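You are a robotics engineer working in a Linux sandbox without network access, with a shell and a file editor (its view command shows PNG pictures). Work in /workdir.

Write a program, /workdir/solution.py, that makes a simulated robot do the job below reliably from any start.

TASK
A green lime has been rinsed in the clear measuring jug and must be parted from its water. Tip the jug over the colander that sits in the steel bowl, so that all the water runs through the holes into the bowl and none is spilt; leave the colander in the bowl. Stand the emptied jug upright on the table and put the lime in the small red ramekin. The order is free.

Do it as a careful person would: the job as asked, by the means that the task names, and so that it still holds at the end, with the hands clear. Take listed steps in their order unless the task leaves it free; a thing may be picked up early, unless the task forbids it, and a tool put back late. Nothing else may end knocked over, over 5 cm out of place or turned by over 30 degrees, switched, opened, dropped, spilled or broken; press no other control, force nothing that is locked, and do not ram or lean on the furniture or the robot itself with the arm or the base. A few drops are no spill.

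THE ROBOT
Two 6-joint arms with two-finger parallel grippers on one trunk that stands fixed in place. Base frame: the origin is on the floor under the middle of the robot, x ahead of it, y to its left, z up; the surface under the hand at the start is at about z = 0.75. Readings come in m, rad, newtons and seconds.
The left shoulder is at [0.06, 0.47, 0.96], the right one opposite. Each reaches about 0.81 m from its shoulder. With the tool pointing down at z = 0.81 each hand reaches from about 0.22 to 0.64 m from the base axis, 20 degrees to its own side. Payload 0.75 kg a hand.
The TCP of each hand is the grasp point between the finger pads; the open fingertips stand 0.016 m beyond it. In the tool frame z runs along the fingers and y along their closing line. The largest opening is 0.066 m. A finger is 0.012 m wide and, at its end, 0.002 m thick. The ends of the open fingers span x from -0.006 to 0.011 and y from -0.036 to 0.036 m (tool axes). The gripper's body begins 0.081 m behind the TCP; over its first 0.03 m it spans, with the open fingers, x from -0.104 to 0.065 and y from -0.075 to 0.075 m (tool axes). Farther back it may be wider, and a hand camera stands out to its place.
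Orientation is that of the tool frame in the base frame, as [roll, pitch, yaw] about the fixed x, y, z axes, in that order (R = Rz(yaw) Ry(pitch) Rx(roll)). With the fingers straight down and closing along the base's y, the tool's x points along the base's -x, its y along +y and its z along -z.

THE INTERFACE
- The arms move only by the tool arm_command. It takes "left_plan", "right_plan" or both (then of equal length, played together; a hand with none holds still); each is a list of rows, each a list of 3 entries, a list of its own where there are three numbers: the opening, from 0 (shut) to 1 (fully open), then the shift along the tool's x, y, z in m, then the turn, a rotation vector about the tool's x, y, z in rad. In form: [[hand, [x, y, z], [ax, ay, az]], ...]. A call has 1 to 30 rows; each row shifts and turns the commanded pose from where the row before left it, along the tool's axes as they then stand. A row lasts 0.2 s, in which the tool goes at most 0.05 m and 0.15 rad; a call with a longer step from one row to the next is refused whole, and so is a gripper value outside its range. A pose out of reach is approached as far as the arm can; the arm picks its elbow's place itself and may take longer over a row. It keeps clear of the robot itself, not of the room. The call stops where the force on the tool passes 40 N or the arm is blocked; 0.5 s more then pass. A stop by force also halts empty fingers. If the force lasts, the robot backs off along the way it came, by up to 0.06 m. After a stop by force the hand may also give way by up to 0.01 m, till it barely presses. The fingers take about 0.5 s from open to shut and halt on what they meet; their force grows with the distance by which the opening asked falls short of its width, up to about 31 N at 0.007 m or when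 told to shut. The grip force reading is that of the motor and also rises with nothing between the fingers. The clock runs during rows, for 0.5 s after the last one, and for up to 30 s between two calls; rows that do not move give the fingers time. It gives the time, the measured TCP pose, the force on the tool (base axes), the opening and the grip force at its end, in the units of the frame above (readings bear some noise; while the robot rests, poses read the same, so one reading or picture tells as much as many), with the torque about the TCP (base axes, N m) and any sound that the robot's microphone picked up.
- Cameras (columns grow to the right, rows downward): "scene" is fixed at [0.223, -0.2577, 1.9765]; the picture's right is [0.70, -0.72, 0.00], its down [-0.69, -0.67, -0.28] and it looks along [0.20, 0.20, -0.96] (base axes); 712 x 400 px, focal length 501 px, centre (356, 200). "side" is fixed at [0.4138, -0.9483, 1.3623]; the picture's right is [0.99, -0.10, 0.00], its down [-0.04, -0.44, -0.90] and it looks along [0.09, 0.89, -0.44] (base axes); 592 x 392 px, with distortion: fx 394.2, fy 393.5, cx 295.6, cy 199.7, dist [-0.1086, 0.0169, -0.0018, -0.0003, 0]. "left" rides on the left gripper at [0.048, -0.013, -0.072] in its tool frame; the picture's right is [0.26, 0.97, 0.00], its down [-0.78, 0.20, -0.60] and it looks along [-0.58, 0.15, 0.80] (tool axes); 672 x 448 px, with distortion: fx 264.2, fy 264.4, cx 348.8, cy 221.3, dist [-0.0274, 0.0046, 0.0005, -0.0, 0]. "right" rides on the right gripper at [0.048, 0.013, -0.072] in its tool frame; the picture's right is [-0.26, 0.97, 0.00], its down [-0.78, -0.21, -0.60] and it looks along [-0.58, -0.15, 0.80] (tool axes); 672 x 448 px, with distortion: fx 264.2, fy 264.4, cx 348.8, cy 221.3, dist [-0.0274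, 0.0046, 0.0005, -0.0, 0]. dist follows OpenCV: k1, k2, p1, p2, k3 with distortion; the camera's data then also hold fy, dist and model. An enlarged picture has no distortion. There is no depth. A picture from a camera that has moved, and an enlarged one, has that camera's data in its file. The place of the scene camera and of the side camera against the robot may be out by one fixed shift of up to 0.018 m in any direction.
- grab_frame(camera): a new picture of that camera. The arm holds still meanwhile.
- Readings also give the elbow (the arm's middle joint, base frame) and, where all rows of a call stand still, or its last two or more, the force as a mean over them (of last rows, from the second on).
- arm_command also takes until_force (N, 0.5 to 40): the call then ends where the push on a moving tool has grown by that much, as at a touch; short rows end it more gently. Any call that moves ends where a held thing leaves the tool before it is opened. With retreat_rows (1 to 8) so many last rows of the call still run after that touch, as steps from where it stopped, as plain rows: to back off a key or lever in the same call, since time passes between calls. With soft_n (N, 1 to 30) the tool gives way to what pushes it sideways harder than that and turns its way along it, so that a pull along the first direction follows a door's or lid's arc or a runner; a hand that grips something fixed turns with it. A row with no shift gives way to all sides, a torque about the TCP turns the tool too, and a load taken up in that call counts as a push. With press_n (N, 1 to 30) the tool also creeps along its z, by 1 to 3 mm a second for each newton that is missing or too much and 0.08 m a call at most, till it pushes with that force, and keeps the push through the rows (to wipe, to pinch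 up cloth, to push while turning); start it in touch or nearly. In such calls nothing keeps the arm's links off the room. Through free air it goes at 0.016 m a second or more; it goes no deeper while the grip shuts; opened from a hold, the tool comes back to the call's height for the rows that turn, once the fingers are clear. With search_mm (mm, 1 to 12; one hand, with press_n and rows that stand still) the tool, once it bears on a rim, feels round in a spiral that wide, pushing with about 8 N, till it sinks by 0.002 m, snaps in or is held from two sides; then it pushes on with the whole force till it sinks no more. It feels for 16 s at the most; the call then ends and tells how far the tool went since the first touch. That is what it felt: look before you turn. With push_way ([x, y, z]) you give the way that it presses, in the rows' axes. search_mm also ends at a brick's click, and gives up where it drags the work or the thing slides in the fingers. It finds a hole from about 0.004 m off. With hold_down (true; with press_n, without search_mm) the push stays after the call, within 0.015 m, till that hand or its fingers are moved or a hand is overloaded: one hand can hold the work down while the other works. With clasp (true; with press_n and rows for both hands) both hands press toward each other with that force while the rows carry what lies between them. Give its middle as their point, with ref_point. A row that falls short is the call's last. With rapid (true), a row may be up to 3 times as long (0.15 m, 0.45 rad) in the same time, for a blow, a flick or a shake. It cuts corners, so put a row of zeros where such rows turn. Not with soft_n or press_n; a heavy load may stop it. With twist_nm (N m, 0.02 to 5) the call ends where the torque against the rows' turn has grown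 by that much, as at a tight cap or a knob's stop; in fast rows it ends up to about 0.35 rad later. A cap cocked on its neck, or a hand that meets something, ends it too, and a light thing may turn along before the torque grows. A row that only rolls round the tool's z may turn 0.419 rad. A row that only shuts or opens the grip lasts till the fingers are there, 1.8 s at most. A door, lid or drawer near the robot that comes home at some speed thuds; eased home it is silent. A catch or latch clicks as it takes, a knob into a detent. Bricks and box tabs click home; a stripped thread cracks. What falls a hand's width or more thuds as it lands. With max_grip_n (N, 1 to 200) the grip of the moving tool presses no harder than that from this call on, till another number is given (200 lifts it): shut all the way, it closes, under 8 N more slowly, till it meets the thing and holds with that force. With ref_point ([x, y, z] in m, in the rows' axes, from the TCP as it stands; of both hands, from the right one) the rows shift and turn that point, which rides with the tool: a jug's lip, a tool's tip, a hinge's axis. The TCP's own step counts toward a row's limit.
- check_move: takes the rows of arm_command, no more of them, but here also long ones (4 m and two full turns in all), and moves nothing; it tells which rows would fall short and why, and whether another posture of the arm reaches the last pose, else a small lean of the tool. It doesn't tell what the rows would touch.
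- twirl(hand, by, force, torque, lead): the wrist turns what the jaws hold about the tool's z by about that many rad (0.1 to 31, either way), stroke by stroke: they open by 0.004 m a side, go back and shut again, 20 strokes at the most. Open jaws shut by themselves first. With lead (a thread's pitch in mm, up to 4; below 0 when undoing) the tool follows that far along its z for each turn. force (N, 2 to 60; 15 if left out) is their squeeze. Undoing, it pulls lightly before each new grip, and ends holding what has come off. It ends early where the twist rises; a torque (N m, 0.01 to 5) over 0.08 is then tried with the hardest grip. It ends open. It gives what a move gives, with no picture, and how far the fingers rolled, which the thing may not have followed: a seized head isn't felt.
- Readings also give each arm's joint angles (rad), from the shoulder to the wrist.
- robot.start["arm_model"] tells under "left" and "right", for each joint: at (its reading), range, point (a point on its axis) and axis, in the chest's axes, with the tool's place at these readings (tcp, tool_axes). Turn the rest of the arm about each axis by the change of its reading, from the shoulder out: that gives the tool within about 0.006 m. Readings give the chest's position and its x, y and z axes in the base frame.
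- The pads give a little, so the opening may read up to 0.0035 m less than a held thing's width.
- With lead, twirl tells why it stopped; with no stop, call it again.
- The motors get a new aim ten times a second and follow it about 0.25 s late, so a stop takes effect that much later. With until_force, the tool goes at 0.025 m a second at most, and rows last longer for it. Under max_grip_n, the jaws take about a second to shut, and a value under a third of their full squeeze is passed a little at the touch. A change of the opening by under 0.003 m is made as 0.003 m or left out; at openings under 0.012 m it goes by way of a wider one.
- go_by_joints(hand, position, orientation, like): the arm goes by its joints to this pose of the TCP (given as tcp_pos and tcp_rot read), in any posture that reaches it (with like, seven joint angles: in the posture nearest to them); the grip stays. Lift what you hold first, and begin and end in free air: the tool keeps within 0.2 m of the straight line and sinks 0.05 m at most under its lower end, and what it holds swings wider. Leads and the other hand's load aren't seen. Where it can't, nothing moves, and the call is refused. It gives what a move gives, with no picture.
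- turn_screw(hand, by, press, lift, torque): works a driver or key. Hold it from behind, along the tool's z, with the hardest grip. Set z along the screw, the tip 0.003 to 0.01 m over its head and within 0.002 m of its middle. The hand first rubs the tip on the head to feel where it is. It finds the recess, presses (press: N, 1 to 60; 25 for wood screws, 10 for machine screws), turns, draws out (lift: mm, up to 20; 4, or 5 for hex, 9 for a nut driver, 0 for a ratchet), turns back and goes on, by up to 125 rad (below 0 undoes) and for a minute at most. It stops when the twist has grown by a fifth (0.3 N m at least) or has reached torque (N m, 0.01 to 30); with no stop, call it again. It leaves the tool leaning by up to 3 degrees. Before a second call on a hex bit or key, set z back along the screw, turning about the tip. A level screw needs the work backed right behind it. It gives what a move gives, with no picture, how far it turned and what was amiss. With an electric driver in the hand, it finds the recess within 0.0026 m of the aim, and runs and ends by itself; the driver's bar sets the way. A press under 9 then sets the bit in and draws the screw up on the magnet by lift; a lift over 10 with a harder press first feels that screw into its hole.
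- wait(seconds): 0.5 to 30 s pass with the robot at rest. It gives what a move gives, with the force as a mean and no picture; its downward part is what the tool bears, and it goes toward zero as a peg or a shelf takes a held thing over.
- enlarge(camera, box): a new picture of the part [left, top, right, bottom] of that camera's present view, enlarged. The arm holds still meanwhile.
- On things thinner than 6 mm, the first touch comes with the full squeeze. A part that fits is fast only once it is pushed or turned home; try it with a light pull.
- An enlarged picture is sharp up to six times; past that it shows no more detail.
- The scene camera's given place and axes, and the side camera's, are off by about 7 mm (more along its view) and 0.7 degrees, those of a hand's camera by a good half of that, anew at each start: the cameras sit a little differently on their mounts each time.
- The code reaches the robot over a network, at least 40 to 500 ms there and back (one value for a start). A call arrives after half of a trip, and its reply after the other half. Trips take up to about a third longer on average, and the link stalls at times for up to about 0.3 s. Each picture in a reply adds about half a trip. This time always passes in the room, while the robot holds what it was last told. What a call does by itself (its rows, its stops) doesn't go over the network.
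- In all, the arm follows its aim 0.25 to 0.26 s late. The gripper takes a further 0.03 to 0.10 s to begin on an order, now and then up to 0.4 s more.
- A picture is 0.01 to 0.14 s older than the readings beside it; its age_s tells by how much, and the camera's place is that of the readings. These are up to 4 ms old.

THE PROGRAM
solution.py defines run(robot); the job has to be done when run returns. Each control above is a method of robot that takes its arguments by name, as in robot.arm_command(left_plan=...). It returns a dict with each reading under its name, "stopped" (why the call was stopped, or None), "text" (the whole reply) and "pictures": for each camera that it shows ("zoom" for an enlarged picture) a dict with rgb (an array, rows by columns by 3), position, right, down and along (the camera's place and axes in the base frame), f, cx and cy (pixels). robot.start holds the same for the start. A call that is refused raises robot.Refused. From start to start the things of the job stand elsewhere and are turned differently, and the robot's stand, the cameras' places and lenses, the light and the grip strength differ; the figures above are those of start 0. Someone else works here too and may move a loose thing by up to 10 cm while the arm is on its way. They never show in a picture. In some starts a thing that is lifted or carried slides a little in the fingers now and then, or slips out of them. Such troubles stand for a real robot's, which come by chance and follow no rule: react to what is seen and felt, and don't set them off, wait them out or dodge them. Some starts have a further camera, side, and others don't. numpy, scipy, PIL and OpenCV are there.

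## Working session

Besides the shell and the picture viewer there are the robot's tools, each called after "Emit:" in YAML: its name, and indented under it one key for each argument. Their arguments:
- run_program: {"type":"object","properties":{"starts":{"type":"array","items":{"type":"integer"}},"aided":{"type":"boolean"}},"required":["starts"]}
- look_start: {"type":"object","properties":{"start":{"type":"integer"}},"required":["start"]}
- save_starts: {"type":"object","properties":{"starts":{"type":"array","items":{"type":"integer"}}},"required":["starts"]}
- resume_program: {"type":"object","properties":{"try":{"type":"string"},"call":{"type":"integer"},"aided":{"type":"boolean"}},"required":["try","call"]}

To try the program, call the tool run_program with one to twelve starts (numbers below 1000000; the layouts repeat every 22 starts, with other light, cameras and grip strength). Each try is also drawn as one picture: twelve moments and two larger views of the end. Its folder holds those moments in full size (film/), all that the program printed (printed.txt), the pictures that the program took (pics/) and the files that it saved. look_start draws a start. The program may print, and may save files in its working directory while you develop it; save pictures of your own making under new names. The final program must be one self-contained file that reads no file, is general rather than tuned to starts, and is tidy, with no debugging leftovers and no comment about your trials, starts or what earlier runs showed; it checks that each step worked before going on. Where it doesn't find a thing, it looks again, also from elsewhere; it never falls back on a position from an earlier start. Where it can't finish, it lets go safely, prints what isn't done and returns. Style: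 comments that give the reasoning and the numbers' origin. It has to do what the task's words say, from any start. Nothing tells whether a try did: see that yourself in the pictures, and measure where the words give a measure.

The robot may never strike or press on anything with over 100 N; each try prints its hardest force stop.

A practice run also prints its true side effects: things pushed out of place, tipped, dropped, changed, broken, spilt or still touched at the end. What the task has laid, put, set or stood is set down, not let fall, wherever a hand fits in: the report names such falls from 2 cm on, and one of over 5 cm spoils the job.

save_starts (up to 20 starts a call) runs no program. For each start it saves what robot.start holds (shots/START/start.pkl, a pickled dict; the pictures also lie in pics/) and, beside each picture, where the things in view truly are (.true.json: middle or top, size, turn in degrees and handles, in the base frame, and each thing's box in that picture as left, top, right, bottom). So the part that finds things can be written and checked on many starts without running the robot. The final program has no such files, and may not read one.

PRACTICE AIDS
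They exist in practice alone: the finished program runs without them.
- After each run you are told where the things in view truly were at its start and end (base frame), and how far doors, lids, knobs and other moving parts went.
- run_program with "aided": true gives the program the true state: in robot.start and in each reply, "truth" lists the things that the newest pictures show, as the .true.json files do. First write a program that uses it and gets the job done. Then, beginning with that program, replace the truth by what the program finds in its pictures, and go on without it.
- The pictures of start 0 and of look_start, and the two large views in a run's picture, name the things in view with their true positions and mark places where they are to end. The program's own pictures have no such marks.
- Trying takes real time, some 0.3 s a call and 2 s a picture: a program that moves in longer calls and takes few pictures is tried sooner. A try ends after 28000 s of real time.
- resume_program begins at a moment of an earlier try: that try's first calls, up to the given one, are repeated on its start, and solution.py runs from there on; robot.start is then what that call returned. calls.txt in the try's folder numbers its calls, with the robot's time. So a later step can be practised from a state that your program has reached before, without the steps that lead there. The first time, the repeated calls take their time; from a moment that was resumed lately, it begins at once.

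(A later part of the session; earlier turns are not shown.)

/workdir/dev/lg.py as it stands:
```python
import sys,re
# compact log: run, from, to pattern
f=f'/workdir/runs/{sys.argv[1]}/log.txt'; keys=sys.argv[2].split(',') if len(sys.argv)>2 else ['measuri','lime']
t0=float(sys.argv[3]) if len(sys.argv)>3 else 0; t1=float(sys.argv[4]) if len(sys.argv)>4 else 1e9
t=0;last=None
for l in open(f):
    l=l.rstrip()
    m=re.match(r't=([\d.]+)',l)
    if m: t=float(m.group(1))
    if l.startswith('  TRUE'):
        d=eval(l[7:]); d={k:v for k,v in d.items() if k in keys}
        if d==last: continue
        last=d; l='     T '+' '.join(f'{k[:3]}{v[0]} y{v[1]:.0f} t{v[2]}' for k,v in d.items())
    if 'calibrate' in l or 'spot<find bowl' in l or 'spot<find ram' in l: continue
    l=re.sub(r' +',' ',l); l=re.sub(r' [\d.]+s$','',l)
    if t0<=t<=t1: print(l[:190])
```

Emit:
run_program:
  starts: [0,3,5,7,9,11,12,13,14,15,16,17]
  aided: true

```text
start 0: the program ran to its end; ended at 122 s after 80 calls; force stops 0; side effects: none; picture: runs/012_start0/film.png
truly, at the start (base frame, m): measuring jug middle [0.38, -0.178, 0.822], turned 90.0 degrees; steel mixing bowl middle [0.42, 0.087, 0.812], turned 90.0 degrees; side table top top [0.52, 0.03, 0.75], turned 90.0 degrees; lime middle [0.38, -0.193, 0.777], turned 90.0 degrees; ramekin middle [0.467, 0.321, 0.773], turned -117.0 degrees; colander middle [0.42, 0.087, 0.824], turned 90.0 degrees
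truly, at the end (base frame, m): measuring jug middle [0.391, -0.18, 0.822], turned 99.0 degrees; steel mixing bowl middle [0.42, 0.087, 0.812], turned 90.0 degrees; side table top top [0.52, 0.03, 0.75], turned 90.0 degrees; lime middle [0.462, 0.32, 0.779], turned 22.0 degrees; ramekin middle [0.465, 0.323, 0.773], turned -117.0 degrees
Done.

start 3: the program ran to its end; ended at 115 s after 83 calls; force stops 0; side effects: none; picture: runs/012_start3/film.png
truly, at the start (base frame, m): measuring jug middle [0.38, -0.327, 0.822], turned 90.0 degrees; steel mixing bowl middle [0.42, -0.062, 0.812], turned 90.0 degrees; side table top top [0.52, 0.03, 0.75], turned 90.0 degrees; lime middle [0.38, -0.342, 0.777], turned 90.0 degrees; ramekin middle [0.345, 0.181, 0.773], turned -146.0 degrees; colander middle [0.42, -0.062, 0.824], turned 90.0 degrees
truly, at the end (base frame, m): measuring jug middle [0.377, -0.338, 0.822], turned 82.0 degrees; steel mixing bowl middle [0.42, -0.062, 0.812], turned 90.0 degrees; side table top top [0.52, 0.03, 0.75], turned 90.0 degrees; lime middle [0.337, 0.182, 0.782], turned 151.0 degrees; ramekin middle [0.345, 0.179, 0.773], turned -146.0 degrees
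Done.

start 5: the program ran to its end; ended at 143 s after 78 calls; force stops 0; side effects: none; picture: runs/012_start5/film.png
truly, at the start (base frame, m): measuring jug middle [0.467, -0.235, 0.822], turned 90.0 degrees; steel mixing bowl middle [0.507, 0.03, 0.812], turned 90.0 degrees; side table top top [0.47, 0.03, 0.75], turned 90.0 degrees; lime middle [0.467, -0.25, 0.777], turned 90.0 degrees; ramekin middle [0.473, 0.385, 0.773], turned 25.0 degrees; colander middle [0.507, 0.03, 0.824], turned 90.0 degrees
truly, at the end (base frame, m): measuring jug middle [0.471, -0.229, 0.822], turned 97.0 degrees; steel mixing bowl middle [0.507, 0.03, 0.812], turned 90.0 degrees; side table top top [0.47, 0.03, 0.75], turned 90.0 degrees; lime middle [0.466, 0.379, 0.781], turned -6.0 degrees; ramekin middle [0.473, 0.385, 0.773], turned 25.0 degrees
Done.

start 7: the program ran to its end; ended at 113 s after 78 calls; force stops 0; side effects: none; picture: runs/012_start7/film.png
truly, at the start (base frame, m): measuring jug middle [0.38, -0.11, 0.822], turned 90.0 degrees; steel mixing bowl middle [0.42, 0.155, 0.812], turned 90.0 degrees; side table top top [0.52, 0.03, 0.75], turned 90.0 degrees; lime middle [0.38, -0.125, 0.777], turned 90.0 degrees; ramekin middle [0.481, 0.408, 0.773], turned -165.0 degrees; colander middle [0.42, 0.155, 0.824], turned 90.0 degrees
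truly, at the end (base frame, m): measuring jug middle [0.373, -0.105, 0.822], turned 96.0 degrees; steel mixing bowl middle [0.42, 0.155, 0.812], turned 90.0 degrees; side table top top [0.52, 0.03, 0.75], turned 90.0 degrees; lime middle [0.475, 0.401, 0.781], turned 26.0 degrees; ramekin middle [0.48, 0.408, 0.773], turned -165.0 degrees
Done.

start 9: the program ran to its end; ended at 120 s after 76 calls; force stops 0; side effects: none; picture: runs/012_start9/film.png
truly, at the start (base frame, m): measuring jug middle [0.38, -0.116, 0.822], turned 90.0 degrees; steel mixing bowl middle [0.42, 0.149, 0.812], turned 90.0 degrees; side table top top [0.52, 0.03, 0.75], turned 90.0 degrees; lime middle [0.38, -0.131, 0.777], turned 90.0 degrees; ramekin middle [0.437, 0.379, 0.773], turned 24.0 degrees; colander middle [0.42, 0.149, 0.824], turned 90.0 degrees
truly, at the end (base frame, m): measuring jug middle [0.391, -0.096, 0.822], turned 88.0 degrees; steel mixing bowl middle [0.42, 0.149, 0.812], turned 90.0 degrees; side table top top [0.52, 0.03, 0.75], turned 90.0 degrees; lime middle [0.434, 0.37, 0.78], turned 94.0 degrees; ramekin middle [0.436, 0.378, 0.773], turned 23.0 degrees
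Done.

start 11: the program ran to its end; ended at 152 s after 78 calls; force stops 0; side effects: none; picture: runs/012_start11/film.png
truly, at the start (base frame, m): measuring jug middle [0.541, -0.185, 0.822], turned 90.0 degrees; steel mixing bowl middle [0.581, 0.08, 0.812], turned 90.0 degrees; side table top top [0.52, 0.08, 0.75], turned 90.0 degrees; lime middle [0.541, -0.2, 0.777], turned 90.0 degrees; ramekin middle [0.606, 0.326, 0.773], turned 147.0 degrees
truly, at the end (base frame, m): measuring jug middle [0.545, -0.165, 0.822], turned 105.0 degrees; steel mixing bowl middle [0.581, 0.08, 0.812], turned 90.0 degrees; side table top top [0.52, 0.08, 0.75], turned 90.0 degrees; lime middle [0.599, 0.333, 0.78], turned 173.0 degrees; ramekin middle [0.606, 0.326, 0.773], turned 148.0 degrees
Done.

start 12: the program ran to its end; ended at 162 s after 87 calls; force stops 3, the hardest at 40 N; side effects: none; picture: runs/012_start12/film.png
truly, at the start (base frame, m): measuring jug middle [0.38, -0.325, 0.822], turned 90.0 degrees; steel mixing bowl middle [0.42, -0.06, 0.812], turned 90.0 degrees; side table top top [0.52, -0.02, 0.75], turned 90.0 degrees; lime middle [0.38, -0.34, 0.777], turned 90.0 degrees; ramekin middle [0.388, 0.352, 0.773], turned 150.0 degrees; colander middle [0.42, -0.06, 0.824], turned 90.0 degrees
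truly, at the end (base frame, m): measuring jug middle [0.392, -0.326, 0.822], turned 84.0 degrees; steel mixing bowl middle [0.42, -0.06, 0.812], turned 90.0 degrees; side table top top [0.52, -0.02, 0.75], turned 90.0 degrees; lime middle [0.378, 0.352, 0.781], turned 153.0 degrees; ramekin middle [0.388, 0.352, 0.773], turned 150.0 degrees
Setback: the left arm is blocked.
Done.

start 13: the program ran to its end; ended at 170 s after 123 calls; force stops 0; side effects: spilled 16 ml or g; something was spilt; picture: runs/012_start13/film.png
truly, at the start (base frame, m): measuring jug middle [0.43, -0.225, 0.822], turned 90.0 degrees; steel mixing bowl middle [0.47, 0.04, 0.812], turned 90.0 degrees; side table top top [0.57, -0.02, 0.75], turned 90.0 degrees; lime middle [0.43, -0.24, 0.777], turned 90.0 degrees; ramekin middle [0.332, 0.339, 0.773], turned 23.0 degrees; colander middle [0.47, 0.04, 0.824], turned 90.0 degrees
truly, at the end (base frame, m): measuring jug middle [0.357, -0.113, 0.822], turned 148.0 degrees; steel mixing bowl middle [0.47, 0.04, 0.812], turned 90.0 degrees; side table top top [0.57, -0.02, 0.75], turned 90.0 degrees; lime middle [0.329, 0.342, 0.781], turned -8.0 degrees; ramekin middle [0.331, 0.339, 0.773], turned 22.0 degrees
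Setback: the right hand lost what it held.
Setback: the jug has slid too far down the fingers.
Done.

start 14: the program ran to its end; ended at 121 s after 77 calls; force stops 0; side effects: none; picture: runs/012_start14/film.png
truly, at the start (base frame, m): measuring jug middle [0.366, -0.235, 0.822], turned 90.0 degrees; steel mixing bowl middle [0.406, 0.03, 0.812], turned 90.0 degrees; side table top top [0.57, 0.03, 0.75], turned 90.0 degrees; lime middle [0.366, -0.25, 0.777], turned 90.0 degrees; ramekin middle [0.306, 0.412, 0.773], turned 178.0 degrees; colander middle [0.406, 0.03, 0.824], turned 90.0 degrees
truly, at the end (base frame, m): measuring jug middle [0.369, -0.231, 0.822], turned 97.0 degrees; steel mixing bowl middle [0.406, 0.03, 0.812], turned 90.0 degrees; side table top top [0.57, 0.03, 0.75], turned 90.0 degrees; lime middle [0.308, 0.415, 0.781], turned 8.0 degrees; ramekin middle [0.306, 0.412, 0.773], turned 178.0 degrees
Done.

start 15: the program ran to its end; ended at 137 s after 79 calls; force stops 0; side effects: none; picture: runs/012_start15/film.png
truly, at the start (base frame, m): measuring jug middle [0.43, -0.161, 0.822], turned 90.0 degrees; steel mixing bowl middle [0.47, 0.104, 0.812], turned 90.0 degrees; side table top top [0.57, -0.02, 0.75], turned 90.0 degrees; lime middle [0.43, -0.176, 0.777], turned 90.0 degrees; ramekin middle [0.31, 0.38, 0.773], turned 53.0 degrees; colander middle [0.47, 0.104, 0.824], turned 90.0 degrees
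truly, at the end (base frame, m): measuring jug middle [0.432, -0.149, 0.822], turned 104.0 degrees; steel mixing bowl middle [0.47, 0.104, 0.812], turned 90.0 degrees; side table top top [0.57, -0.02, 0.75], turned 90.0 degrees; lime middle [0.31, 0.378, 0.781], turned 173.0 degrees; ramekin middle [0.309, 0.379, 0.773], turned 54.0 degrees
Done.

start 16: the program ran to its end; ended at 117 s after 79 calls; force stops 0; side effects: none; picture: runs/012_start16/film.png
truly, at the start (base frame, m): measuring jug middle [0.344, -0.185, 0.822], turned 90.0 degrees; steel mixing bowl middle [0.384, 0.08, 0.812], turned 90.0 degrees; side table top top [0.52, 0.08, 0.75], turned 90.0 degrees; lime middle [0.344, -0.2, 0.777], turned 90.0 degrees; ramekin middle [0.407, 0.403, 0.773], turned 79.0 degrees; colander middle [0.384, 0.08, 0.824], turned 90.0 degrees
truly, at the end (base frame, m): measuring jug middle [0.347, -0.162, 0.822], turned 100.0 degrees; steel mixing bowl middle [0.384, 0.08, 0.812], turned 90.0 degrees; side table top top [0.52, 0.08, 0.75], turned 90.0 degrees; lime middle [0.403, 0.401, 0.781], turned 175.0 degrees; ramekin middle [0.407, 0.403, 0.773], turned 79.0 degrees
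Done.

start 17: the program ran to its end; ended at 142 s after 105 calls; force stops 0; side effects: none; picture: runs/012_start17/film.png
truly, at the start (base frame, m): measuring jug middle [0.38, -0.164, 0.822], turned 90.0 degrees; steel mixing bowl middle [0.42, 0.101, 0.812], turned 90.0 degrees; side table top top [0.52, 0.03, 0.75], turned 90.0 degrees; lime middle [0.38, -0.179, 0.777], turned 90.0 degrees; ramekin middle [0.412, 0.393, 0.773], turned -14.0 degrees; colander middle [0.42, 0.101, 0.824], turned 90.0 degrees
truly, at the end (base frame, m): measuring jug middle [0.378, -0.161, 0.822], turned 98.0 degrees; steel mixing bowl middle [0.42, 0.1, 0.812], turned 90.0 degrees; side table top top [0.52, 0.03, 0.75], turned 90.0 degrees; lime middle [0.412, 0.388, 0.78], turned 151.0 degrees; ramekin middle [0.412, 0.393, 0.773], turned -14.0 degrees
Setback: the jug has slid too far down the fingers.
Done.
```

```bash
cd /workdir; echo == 13; python dev/lg.py 012_start13 measuri 15 100 | grep -v "stand_jug<drain p" | cut -c1-150 | head -90
```

```text
== 13
t=15.6 r look_down<plan_pour p=[ 0.3804 -0.0181 0.9878] e=[-1.7 0.5 0.7] [1.6 0. 0.3] sag=[-0. 1. 3.] D=0.531 F=19 w=0.066
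 FIT v8 plan_pour<drain bowl_outline [0.442 0.053 0.891] score 0.33 err [-28. 13. 16.]
t=17.8 r plan_pour<drain p=[ 0.3506 -0.2308 1.0172] e=[ 1. -1.2 -2.3] [-0.4 0.3 -0.2] sag=[ 0. -0. 1.] D=0.424 F=15 w=0.066
 FIT v9 plan_pour<drain rim_outline [ 0.4245 -0.2275 0.892 ] score 0.48 err [-5. 13. -3.]
 FIT v9 plan_pour<drain jug_outline [ 0.4245 -0.2275 0.892 -1.6313] score 0.37 err [-5. 13. -3.]
t=19.5 r take_jug<drain p=[ 0.3524 -0.2111 0.9652] e=[0.8 1.7 0.5] [ 0.2 -0.3 -0.1] sag=[1. 1. 2.] D=0.361 F=16 w=0.066
 FIT v10 take_jug<drain rim_outline [ 0.426 -0.235 0.892] score 0.34 err [-4. 5. -3.]
t=20.9 r take_jug<drain p=[ 0.3731 -0.1995 0.9118] e=[ 2. -2.3 1. ] [ 0.2 -0.1 -0.1] sag=[ 3. -1. 3.] D=0.356 F=6 w=0.066
t=22.3 r take_jug<drain p=[ 0.3936 -0.19 0.8683] e=[-1.5 0.8 -0.8] [0.1 0.2 0.4] sag=[ 3. -1. 3.] D=0.362 F=12 w=0.066
 T mea[0.426, -0.219, 0.824] y91 t3
 GRIP right 0.0 0.0036 32.9
 T mea[0.426, -0.219, 0.845] y93 t2
t=25.4 r take_jug<drain p=[ 0.3918 -0.1904 0.8909] e=[0.3 1.2 6.6] [ 0.1 -0.8 0.5] sag=[3. 0. 8.] D=0.370 F=16 w=0.0026
 DEPTH 0.026 -> 0.026 gate 0.076 [ 40. 65. 125.]
 T mea[0.368, -0.134, 0.822] y126 t0
 STOPPED stopped in row 6 (right hand): the held thing left the tool; the commanded pose is now the measured one
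 HEARD thud
PRINT Setback: the right hand lost what it held.
t=30.7 r park<clear p=[ 0.2931 -0.5189 1.1275] e=[-3.1 -1.1 -7.5] [-1.1 1.3 -0.4] sag=[ 0. -1. 2.] D=0.430 F=10 w=0.066
 FIT v16 spot<find full_jug_outline [ 0.388 -0.144 0.895] score 0.41 err [11. 2. 0.]
 FIT v17 spot<find full_jug_outline [ 0.388 -0.141 0.895] score 0.39 err [11. 5. 0.]
 FIT v17 plan_pour<drain jug_outline [ 0.3895 -0.144 0.895 -0.975 ] score 0.38 err [13. 2. 0.]
t=37.4 r look_down<plan_pour p=[ 0.3796 -0.0201 0.9861] e=[-0.9 2.5 2.4] [1.5 0.3 0.2] sag=[-0. 1. 4.] D=0.531 F=19 w=0.066
 FIT v18 plan_pour<drain bowl_outline [0.46 0.049 0.881] score 0.33 err [-10. 9. 6.]
t=39.8 r plan_pour<drain p=[ 0.3264 -0.1647 1.0154] e=[-0.3 -1.2 -0.5] [-0.1 -0.1 0.1] sag=[-1. 0. 3.] D=0.450 F=16 w=0.066
 FIT v19 plan_pour<drain rim_outline [ 0.372 -0.125 0.889] score 0.40 err [-5. 21. -6.]
 FIT v19 plan_pour<drain jug_outline [ 0.372 -0.125 0.889 -0.8063] score 0.33 err [-5. 21. -6.]
t=41.5 r take_jug<drain p=[ 0.3089 -0.1657 0.9631] e=[ 1.4 0.6 -0.4] [ 0.4 -0.3 -0.5] sag=[1. 1. 3.] D=0.375 F=16 w=0.066
 FIT v20 take_jug<drain rim_outline [ 0.3765 -0.1415 0.901 ] score 0.36 err [-0. 5. 6.]
t=42.9 r take_jug<drain p=[ 0.3176 -0.1577 0.9185] e=[-0. 1.3 -1.2] [-0.3 0. 0. ] sag=[1. 2. 2.] D=0.366 F=7 w=0.066
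t=44.3 r take_jug<drain p=[ 0.3215 -0.1353 0.8721] e=[-1.7 -0. -0.1] [0.2 0.3 0.1] sag=[1. 2. 2.] D=0.367 F=12 w=0.066
 T mea[0.365, -0.128, 0.823] y133 t1
 GRIP right 0.0 0.0046 32.9
 T mea[0.366, -0.128, 0.826] y141 t1
t=47.4 r take_jug<drain p=[ 0.3213 -0.136 0.8995] e=[-1.5 0.7 2.5] [0. 0.2 0.3] sag=[-1. 2. 4.] D=0.376 F=5 w=0.0033
 DEPTH 0.026 -> 0.007 gate 0.092 [ 40. 65. 125.]
PRINT Setback: the jug has slid too far down the fingers.
 T mea[0.364, -0.129, 0.841] y141 t2
t=48.5 r stand_jug<clear p=[ 0.3192 -0.1357 0.9161] e=[0.6 0.4 4.9] [ 0.1 -0.5 0.1] sag=[-0. 3. 8.] D=0.382 F=15 w=0.0033
 T mea[0.362, -0.131, 0.839] y141 t2
t=49.5 r stand_jug<clear p=[ 0.3178 -0.137 0.9131] e=[2. 1.7 1.9] [ 0.4 -0.5 -0.1] sag=[-0. 3. 8.] D=0.380 F=4 w=0.0033
 T mea[0.362, -0.129, 0.836] y141 t2
t=50.4 r stand_jug<clear p=[ 0.3179 -0.1359 0.9104] e=[ 1.9 0.6 -1.4] [ 0.2 -0.6 -0.3] sag=[-0. 3. 8.] D=0.378 F=3 w=0.0033
 T mea[0.362, -0.13, 0.83] y141 t1
t=51.4 r stand_jug<clear p=[ 0.3181 -0.1365 0.9043] e=[ 1.7 1.2 -1.3] [ 0.3 -0.4 -0.3] sag=[-0. 3. 8.] D=0.376 F=3 w=0.0033
 T mea[0.362, -0.129, 0.824] y141 t1
t=52.4 r stand_jug<clear p=[ 0.3183 -0.1361 0.8983] e=[ 1.5 0.8 -1.3] [ 0.3 -0.5 -0.2] sag=[-0. 3. 8.] D=0.374 F=4 w=0.0033
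 T mea[0.364, -0.126, 0.823] y141 t1
t=53.3 r stand_jug<clear p=[ 0.3199 -0.1345 0.8966] e=[-0.1 -0.8 -5.6] [-0.3 -0. -0.2] sag=[-0. 3. 8.] D=0.372 F=9 w=0.0033
 T mea[0.364, -0.127, 0.822] y141 t0
 GRIP right 0.025 0.0254 0.1
 GRIP right 0.066 0.066 0.2
t=58.0 r stand_jug<clear p=[ 0.3221 -0.1323 0.9664] e=[-2.2 -2.2 -6.4] [-0.5 0.8 -0.2] sag=[-2. 1. 3.] D=0.399 F=10 w=0.066
t=62.8 r park<clear p=[ 0.2886 -0.5197 1.1218] e=[ 1.4 -0.3 -1.8] [-1.2 0.5 -0.4] sag=[-1. 1. 2.] D=0.430 F=7 w=0.066
 FIT v26 spot<find full_jug_outline [ 0.388 -0.136 0.895] score 0.43 err [12. 0. 0.]
 FIT v27 spot<find full_jug_outline [ 0.391 -0.133 0.895] score 0.45 err [15. 3. 0.]
 FIT v27 plan_pour<drain jug_outline [ 0.388 -0.133 0.895 -0.8063] score 0.42 err [12. 3. 0.]
t=69.4 r look_down<plan_pour p=[ 0.3783 -0.0198 0.9858] e=[0.4 2.2 2.7] [ 1.3 -0.6 0.3] sag=[-0. 2. 4.] D=0.531 F=19 w=0.066
 FIT v28 plan_pour<drain bowl_outline [0.462 0.049 0.879] score 0.34 err [-8. 9. 4.]
t=72.4 r plan_pour<drain p=[ 0.3371 -0.1613 1.0154] e=[-0.7 -1.9 -0.5] [ 0.2 -0.1 -0. ] sag=[-1. 1. 3.] D=0.460 F=18 w=0.066
 FIT v29 plan_pour<drain rim_outline [ 0.3695 -0.1215 0.8995] score 0.43 err [-6. 15. 5.]
 FIT v29 plan_pour<drain jug_outline [ 0.3695 -0.1215 0.8995 -0.7312] score 0.34 err [-6. 15. 5.]
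t=74.1 r take_jug<drain p=[ 0.3087 -0.1674 0.9739] e=[ 2.3 1.3 -0.7] [ 0.2 -0.3 0.1] sag=[1. 2. 3.] D=0.384 F=16 w=0.066
 FIT v30 take_jug<drain rim_outline [ 0.3755 -0.1305 0.9025] score 0.38 err [-0. 6. 8.]
t=75.6 r take_jug<drain p=[ 0.3189 -0.1497 0.9181] e=[-1.1 -0. -0. ] [ 0. -0.1 0.3] sag=[0. 2. 3.] D=0.374 F=6 w=0.066
t=76.9 r take_jug<drain p=[ 0.3209 -0.129 0.8753] e=[-2.4 0.4 -2.5] [-0.1 0.3 -0.1] sag=[0. 2. 3.] D=0.375 F=13 w=0.066
 T mea[0.362, -0.121, 0.823] y148 t0
 GRIP right 0.0 0.0026 33.1
 T mea[0.359, -0.123, 0.843] y147 t2
t=80.3 r take_jug<drain p=[ 0.3186 -0.1281 0.8988] e=[-0.1 -0.5 4. ] [ 0.2 -0.6 -0.3] sag=[-0. 1. 6.] D=0.383 F=16 w=0.0026
 T mea[0.359, -0.124, 0.843] y147 t2
 DEPTH 0.026 -> 0.023 gate 0.079 [ 40. 65. 125.]
 T mea[0.366, -0.127, 0.975] y145 t1
t=82.2 r tip_jug<drain p=[ 0.32 -0.1276 1.0299] e=[-1.5 -1. 4.1] [0.1 0.1 0.2] sag=[-1. 1. 9.] D=0.443 F=13 w=0.0026
 T mea[0.418, 0.128, 0.994] y83 t43
t=86.5 r tip_jug<drain p=[0.4026 0.116 1.0674] e=[-0.6 -0.6 5. ] [ 0.9 0.1 -0.5] sag=[-2. 0. 13.] D=0.570 F=17 w=0.0026
 DEPTH 0.023 -> 0.023 gate 0.079 [ 40. 65. 125.]
 FIT v34 tip_jug<drain bowl_outline [0.488 0.0435 0.875 ] score 0.52 err [18. 4. 0.]
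 T mea[0.445, 0.168, 0.973] y41 t83
t=90.9 r tip_jug<drain p=[0.4577 0.1095 1.0274] e=[ 2. -1.1 3.6] [0.2 0.2 0.2] sag=[ 0. -1. 16.] D=0.540 F=3 w=0.0026
 T mea[0.439, 0.111, 1.011] y0 t118
 HEARD thud
t=96.7 r tip_jug<drain p=[0.4861 0.04 1.0321] e=[-0.5 -1.3 -7. ] [-0.5 0.2 0. ] sag=[-0. -2. 10.] D=0.514 F=19 w=0.0026
 T mea[0.399, 0.07, 0.994] y104 t29
```

```bash
cd /workdir; echo == 17; python dev/lg.py 012_start17 measuri 15 100 | grep -E "DEPTH|PRINT|GRIP|take_jug"; echo == 12; python dev/lg.py 012_start12 lime,colande 70 140 | cut -c1-170| head -70
```

```text
== 17
t=19.1 r take_jug<drain p=[ 0.3197 -0.1755 0.969 ] e=[ 0.7 1.8 -0.3] [ 0.2 -0.1 -0.1] sag=[-1. 2. 3.] D=0.364 F=14 w=0.066
 FIT v10 take_jug<drain rim_outline [ 0.385 -0.172 0.9025] score 0.42 err [5. 7. 8.]
t=20.5 r take_jug<drain p=[ 0.3253 -0.1537 0.9175] e=[2.1 1.2 0.6] [-0.1 -0. 0. ] sag=[1. 3. 4.] D=0.359 F=7 w=0.066
t=21.9 r take_jug<drain p=[ 0.3408 -0.1353 0.8734] e=[-0.1 -0.8 -0.6] [ 0.2 -0. 0.2] sag=[1. 3. 4.] D=0.364 F=13 w=0.066
 GRIP right 0.0 0.0045 31.8
t=25.1 r take_jug<drain p=[ 0.3403 -0.1341 0.9034] e=[ 0.4 -2. -0.6] [-0. 0.1 -0. ] sag=[1. 1. 3.] D=0.373 F=11 w=0.0081
 DEPTH 0.026 -> 0.000 gate 0.095 [ 48. 65. 125.]
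PRINT Setback: the jug has slid too far down the fingers.
 GRIP right 0.025 0.0252 0.1
 GRIP right 0.066 0.066 0.0
t=51.1 r take_jug<drain p=[ 0.3149 -0.1701 0.9695] e=[ 1.9 1.4 -0.8] [ 0.3 -0.4 0.2] sag=[2. 1. 0.] D=0.365 F=16 w=0.066
 FIT v20 take_jug<drain rim_outline [ 0.3795 -0.173 0.9025] score 0.44 err [4. 9. 8.]
t=52.5 r take_jug<drain p=[ 0.3245 -0.1473 0.9172] e=[-0.3 -0.5 0.9] [0.1 0.2 0.3] sag=[2. 1. 1.] D=0.361 F=7 w=0.066
t=53.9 r take_jug<drain p=[ 0.3387 -0.1319 0.8715] e=[ 0.4 -0.9 1.2] [-0.1 0.2 -0.3] sag=[2. 1. 1.] D=0.366 F=12 w=0.066
 GRIP right 0.0 0.0036 32.5
t=57.1 r take_jug<drain p=[ 0.3398 -0.133 0.8952] e=[-0.7 0.2 7.6] [ 0.4 -0.4 0.3] sag=[1. 1. 7.] D=0.375 F=14 w=0.003
 DEPTH 0.026 -> 0.023 gate 0.079 [ 40. 65. 125.]
 DEPTH 0.023 -> 0.023 gate 0.079 [ 40. 65. 125.]
 DEPTH 0.023 -> 0.017 gate 0.084 [ 40. 65. 125.]
 GRIP right 0.025 0.0246 0.1
 GRIP right 0.066 0.0654 0.2
== 12
t=70.1 r stand_jug<drain p=[ 0.343 -0.3079 0.9286] e=[-0.9 1.4 -1.6] [-0.2 -0.3 0.8] sag=[3. 1. 2.] D=0.289 F=7 w=0.0024
t=71.5 r stand_jug<drain p=[ 0.3401 -0.3061 0.9122] e=[ 2. -0.4 -0.2] [ 0.1 0. -0. ] sag=[4. 1. 2.] D=0.281 F=7 w=0.0024
t=72.8 r stand_jug<drain p=[ 0.3407 -0.3054 0.9061] e=[ 1.4 -1.1 -0.1] [ 0.1 0. -0.2] sag=[4. 1. 2.] D=0.278 F=7 w=0.0024
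t=74.2 r stand_jug<drain p=[ 0.3414 -0.3054 0.8989] e=[ 0.7 -1.1 1.1] [ 0.1 0. -0.3] sag=[4. 1. 2.] D=0.276 F=7 w=0.0024
t=75.6 r stand_jug<drain p=[ 0.3425 -0.3061 0.8926] e=[-0.4 -0.4 1.4] [ 0.1 0. -0.3] sag=[4. 1. 2.] D=0.273 F=7 w=0.0024
t=77.0 r stand_jug<drain p=[ 0.3433 -0.3052 0.8896] e=[-1.2 -1.3 -1.6] [-0.2 0.3 -0. ] sag=[4. 1. 2.] D=0.271 F=12 w=0.0024
t=78.3 r stand_jug<drain p=[ 0.3442 -0.3045 0.8861] e=[-2.1 -2. -4.1] [-0.3 0.8 -0.6] sag=[4. 1. 2.] D=0.268 F=13 w=0.0024
t=79.7 r stand_jug<drain p=[ 0.3457 -0.3036 0.8815] e=[-3.6 -2.9 -5.5] [-0.3 1.4 -1. ] sag=[4. 1. 2.] D=0.266 F=12 w=0.0027
 GRIP right 0.025 0.0246 0.1
 GRIP right 0.066 0.0657 0.1
t=86.4 r stand_jug<drain p=[ 0.3489 -0.3018 0.9615] e=[-3.2 -1.8 -1.5] [-0.4 0.9 -0.7] sag=[ 2. -1. 1.] D=0.310 F=12 w=0.0657
 T lim[0.429, -0.074, 0.807] y69 t31
t=89.7 r park<clear p=[ 0.2913 -0.5207 1.1204] e=[-1.3 0.7 -0.4] [-0.7 0.7 0. ] sag=[ 1. -0. 0.] D=0.430 F=9 w=0.0657
 FIT v20 spot<find rim_outline [ 0.404 -0.357 0.895] score 0.50 err [ 14. -16. 0.]
 FIT v21 spot<find rim_outline [ 0.404 -0.357 0.895] score 0.62 err [ 14. -16. 0.]
 FIT v17 lime_near<lime_in_colander lime_outline [ 0.4385 -0.081 0.807 ] score 0.63 err [10. -7. 0.]
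 FIT v25 lime_near<serve lime_outline [0.4175 0.3545 0.78 ] score 0.13 err [-11. 428. -27.]
 FIT v23 lime_near<lime_in_colander lime_outline [ 0.4385 -0.081 0.807 ] score 0.63 err [10. -7. 0.]
 FIT v23 take_lime<serve lime_outline [ 0.4405 -0.08 0.807 1. ] score 0.48 err [12. -6. 0.]
 T lim[0.429, -0.074, 0.807] y69 t31 col[0.42, -0.06, 0.824] y90 t1
t=103.6 l look_down<take_lime p=[ 0.3381 -0.0093 0.9882] e=[-2.7 0.5 0.4] [-1.5 0. 0.2] sag=[ 0. -1. 2.] D=0.530 F=21 w=0.066
 FIT v26 take_lime<serve lime_outline [ 0.421 -0.076 0.807] score 0.57 err [-8. -2. 0.]
 PLAN body 0.018 fingers 0.007 D 0.589 lean 21 roll 51 pref 0.008
t=107.8 l take_lime<serve p=[ 0.3991 -0.0687 0.9496] e=[-0.3 1.8 2.1] [ 0. 0.3 -0.5] sag=[-0. 1. 4.] D=0.596 F=36 w=0.066
t=109.5 l take_lime<serve p=[ 0.4088 -0.0705 0.8899] e=[ 1. -1.8 1.8] [-0.5 -0.4 0. ] sag=[ 1. -1. 5.] D=0.591 F=6 w=0.066
 FIT v27 look_closely<take_lime lime_outline [ 0.4277 -0.0737 0.8085 1. ] score 0.43 err [-1. 0. 2.]
 PLAN body 0.018 fingers 0.007 D 0.591 lean 21 roll 51 pref 0.008
t=112.1 l take_lime<serve p=[ 0.4195 -0.0706 0.8569] e=[ 1.7 -0.4 1.3] [-0. -0.2 0.2] sag=[ 2. -1. 6.] D=0.591 F=7 w=0.066
 FIT v28 look_closely<take_lime lime_outline [ 0.4277 -0.0722 0.8093 1. ] score 0.43 err [-1. 2. 2.]
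t=114.3 l take_lime<serve p=[ 0.4235 -0.0701 0.8384] e=[0.5 0.2 0.5] [-0. -0.3 0.2] sag=[ 3. -1. 6.] D=0.589 F=6 w=0.066
t=115.9 l take_lime<serve p=[ 0.4278 -0.0717 0.8162] e=[-0.4 1.2 -2.3] [ 0. 0.2 -0. ] sag=[ 3. -1. 6.] D=0.590 F=34 w=0.066
 T lim[0.431, -0.075, 0.807] y70 t31 col[0.42, -0.06, 0.824] y90 t1
 GRIP left 0.0 0.0453 12.8
 T lim[0.409, -0.065, 0.943] y70 t32 col[0.42, -0.06, 0.824] y90 t1
t=120.8 l take_lime<serve p=[ 0.4065 -0.0622 0.9529] e=[-3.5 1.2 7.1] [-0.3 -0.1 0.1] sag=[-0. 0. 12.] D=0.596 F=9 w=0.0453
 PLAN body 0.115 fingers 0.029 D 0.360 lean 0 roll -0 pref 0.000
 T lim[0.412, -0.06, 0.969] y71 t31 col[0.42, -0.06, 0.824] y90 t1
 STOPPED stopped in row 3 (left hand): the force on the tool passed its limit at 40 N (the readings are from after the stop); the commanded pose is now the measured one
 T lim[0.416, -0.055, 0.974] y72 t31 col[0.42, -0.06, 0.824] y90 t1
 STOPPED stopped in row 3 (left hand): the force on the tool passed its limit at 40 N (the readings are from after the stop); the commanded pose is now the measured one
 T lim[0.424, -0.051, 0.99] y73 t30 col[0.42, -0.06, 0.824] y90 t1
 STOPPED stopped in row 3 (left hand): the force on the tool passed its limit at 40 N (the readings are from after the stop); the commanded pose is now the measured one
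PRINT Setback: the left arm is blocked.
 T lim[0.425, 0.42, 1.115] y151 t40
 T lim[0.288, 0.52, 1.117] y-173 t42
t=135.9 l park<clear p=[0.292 0.5189 1.1264] e=[-2. 1.1 -6.4] [1.4 0.5 0.2] sag=[-2. 1. 7.] D=0.430 F=15 w=0.0447
 T lim[0.287, 0.52, 1.117] y-173 t42
 PLAN body 0.115 fingers 0.029 D 0.360 lean 0 roll -0 pref 0.000
 T lim[0.391, 0.452, 0.951] y156 t42
```

View /workdir/runs/012_start13/film.png

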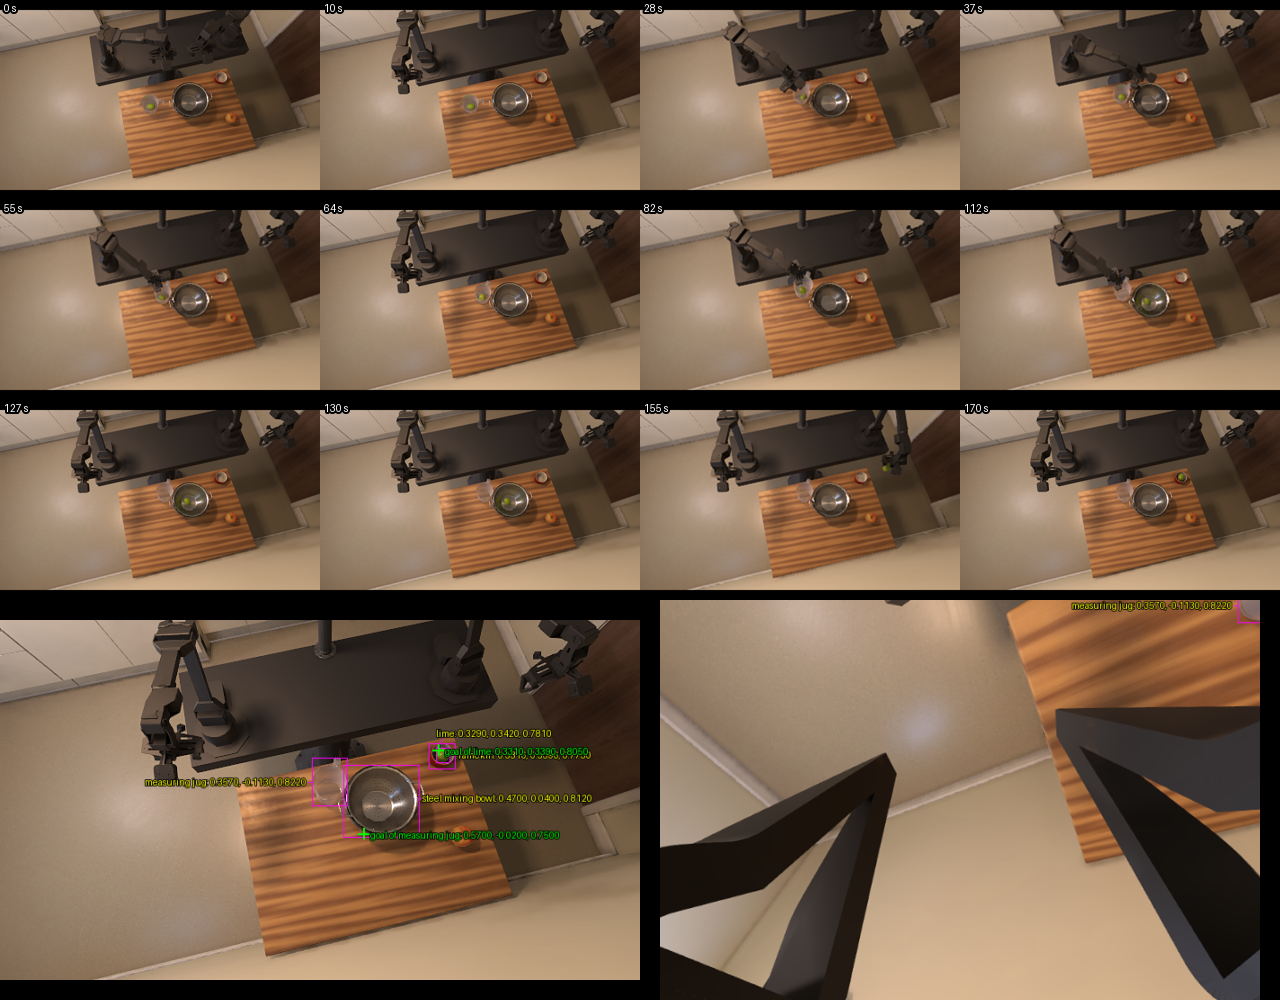

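```bash
cd /workdir; ls runs | tr '\n' ' '; echo; for r in 008_start8 009_start13 009_start17; do echo == $r; ls runs/$r | tr '\n' ' '| cut -c1-300; echo; grep -n -i -E "lift|close|grip|depth|slid" runs/$r/printed.txt runs/$r/log.txt 2>/dev/null | cut -c1-200 | head -14; done; cat runs/012_start13/calls.txt | sed -n 14,24p
```

```text
003_start0 004_start0 005_start0 006_start0 007_start0 008_start1 008_start10 008_start11 008_start2 008_start3 008_start4 008_start5 008_start6 008_start7 008_start8 008_start9 009_start12 009_start13 009_start14 009_start15 009_start16 009_start17 009_start18 009_start19 009_start20 009_start21 009_start26 009_start33 010_start0 010_start1 011_start0 011_start1 011_start10 011_start11 011_start2 011_start3 011_start4 011_start5 011_start6 011_start7 011_start8 011_start9 012_start0 012_start11 012_start12 012_start13 012_start14 012_start15 012_start16 012_start17 012_start3 012_start5 012_start7 012_start9 
== 008_start8
calls.txt d_00_scene.pkl d_01_zjug.pkl d_02_zbowl.pkl d_03_zram.pkl d_04_jug1.pkl d_05_jug2.pkl d_06_jug3.pkl d_07_jug4.pkl d_08_zbowl2.pkl d_09_pour45.pkl d_10_zpour45.pkl d_11_pour120.pkl d_12_zpour120.pkl d_13_back.pkl d_14_released.pkl d_15_scene2.pkl d_16_zlime.pkl d_17_zjug2.pkl d_18_col1.pkl 

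runs/008_start8/log.txt:15:grip 0.0 0.0045 33.1 None
runs/008_start8/log.txt:34:grip 0.4 0.0268 0.1 None
runs/008_start8/log.txt:35:grip 1.0 0.0659 0.1 None
runs/008_start8/log.txt:54:grip 0.0 0.0443 12.8 None
runs/008_start8/log.txt:70:grip 0.8045454545454545 0.0531 0.2 None
== 009_start13
calls.txt d_00_scene.pkl d_01_zjug.pkl d_02_zbowl.pkl d_03_zram.pkl d_04_jug1.pkl d_05_jug2.pkl d_06_jug3.pkl d_07_jug3b.pkl d_08_jug4.pkl d_09_jug5.pkl d_10_zbowl2.pkl d_11_pour45.pkl d_12_zpour45.pkl d_13_pour120.pkl d_14_zpour120.pkl d_15_back.pkl d_16_down.pkl d_17_released.pkl d_18_scene2.pkl d

runs/009_start13/log.txt:17:grip 0.0 0.0046 32.9 None
runs/009_start13/log.txt:51:grip 0.4 0.0264 0.1 None
runs/009_start13/log.txt:52:grip 1.0 0.066 0.1 None
== 009_start17
calls.txt d_00_scene.pkl d_01_zjug.pkl d_02_zbowl.pkl d_03_zram.pkl d_04_jug1.pkl d_05_jug2.pkl d_06_jug3.pkl d_07_jug3b.pkl d_08_jug4.pkl d_09_jug5.pkl d_10_zbowl2.pkl d_11_pour45.pkl d_12_zpour45.pkl d_13_pour120.pkl d_14_zpour120.pkl d_15_back.pkl d_16_down.pkl d_17_released.pkl d_18_scene2.pkl d

runs/009_start17/log.txt:17:grip 0.0 0.006 31.9 None
runs/009_start17/log.txt:48:grip 0.4 0.0264 0.1 None
runs/009_start17/log.txt:49:grip 1.0 0.066 0.1 None
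runs/009_start17/log.txt:81:grip 0.0 0.0453 12.4 None
runs/009_start17/log.txt:101:grip 0.803030303030303 0.0528 0.0 None
14 19.6 s grab_frame
15 20.9 s arm_command
16 22.3 s arm_command
17 24.1 s arm_command
18 25.4 s arm_command
19 25.4 s grab_frame
20 27.7 s arm_command
21 30.7 s arm_command
22 30.7 s grab_frame
23 31.0 s enlarge
24 31.1 s grab_frame
```

```bash
cd /workdir; for f in runs/011*/log.txt runs/012*/log.txt; do echo "$(echo $f | cut -d/ -f2) $(grep -E 'DEPTH|lost|GRIP right 0.0 ' $f | sed -E 's/ *DEPTH ([0-9.]+) -> ([0-9.]+).*/\2/; s/ *GRIP right 0.0 /G/; s/PRINT.*/LOST/' | tr '\n' ' ')"; done; grep -n "def pour_job\|def lift\|def grasp_jug\|def take_jug" -A28 dev/a1.py | head -90
```

```text
011_start0 G0.0069 31.0 0.036 0.033 0.031 
011_start1 G0.004 30.3 0.026 0.026 0.026 
011_start10 G0.0025 33.2 0.030 0.030 0.030 
011_start11 G0.0064 25.0 0.015 0.015 0.013 
011_start2 G0.0042 27.4 0.034 0.032 0.032 
011_start3 G0.0049 33.1 0.040 0.040 0.040 
011_start4 G0.0047 32.9 0.027 0.027 0.027 
011_start5 G0.0058 20.2 0.036 0.036 0.035 G0.0058 20.0 0.034 0.034 0.033 G0.0055 19.9 0.036 0.036 0.036 
011_start6 G0.0062 33.5 0.027 0.026 0.025 
011_start7 G0.0032 26.2 0.023 0.023 0.022 
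011_start8 G0.0047 32.9 0.035 LOST G0.0032 33.0 0.032 0.029 0.028 
011_start9 G0.0065 21.9 0.027 0.024 0.014 
012_start0 G0.0062 31.1 0.037 0.036 0.037 
012_start11 G0.0076 25.2 0.020 0.019 0.018 
012_start12 G0.0036 29.2 0.026 0.017 0.013 
012_start13 G0.0036 32.9 0.026 LOST G0.0046 32.9 0.007 G0.0026 33.1 0.023 0.023 0.021 
012_start14 G0.003 31.8 0.014 0.014 0.009 
012_start15 G0.0046 33.0 0.023 0.023 0.021 
012_start16 G0.0052 26.7 0.026 0.025 0.024 
012_start17 G0.0045 31.8 0.000 G0.0036 32.5 0.023 0.023 0.017 
012_start3 G0.0049 33.5 0.023 0.023 0.022 
012_start5 G0.0056 19.9 0.026 0.025 0.024 
012_start7 G0.0048 26.3 0.024 0.022 0.015 
012_start9 G0.0057 22.6 0.025 0.023 0.017 
```

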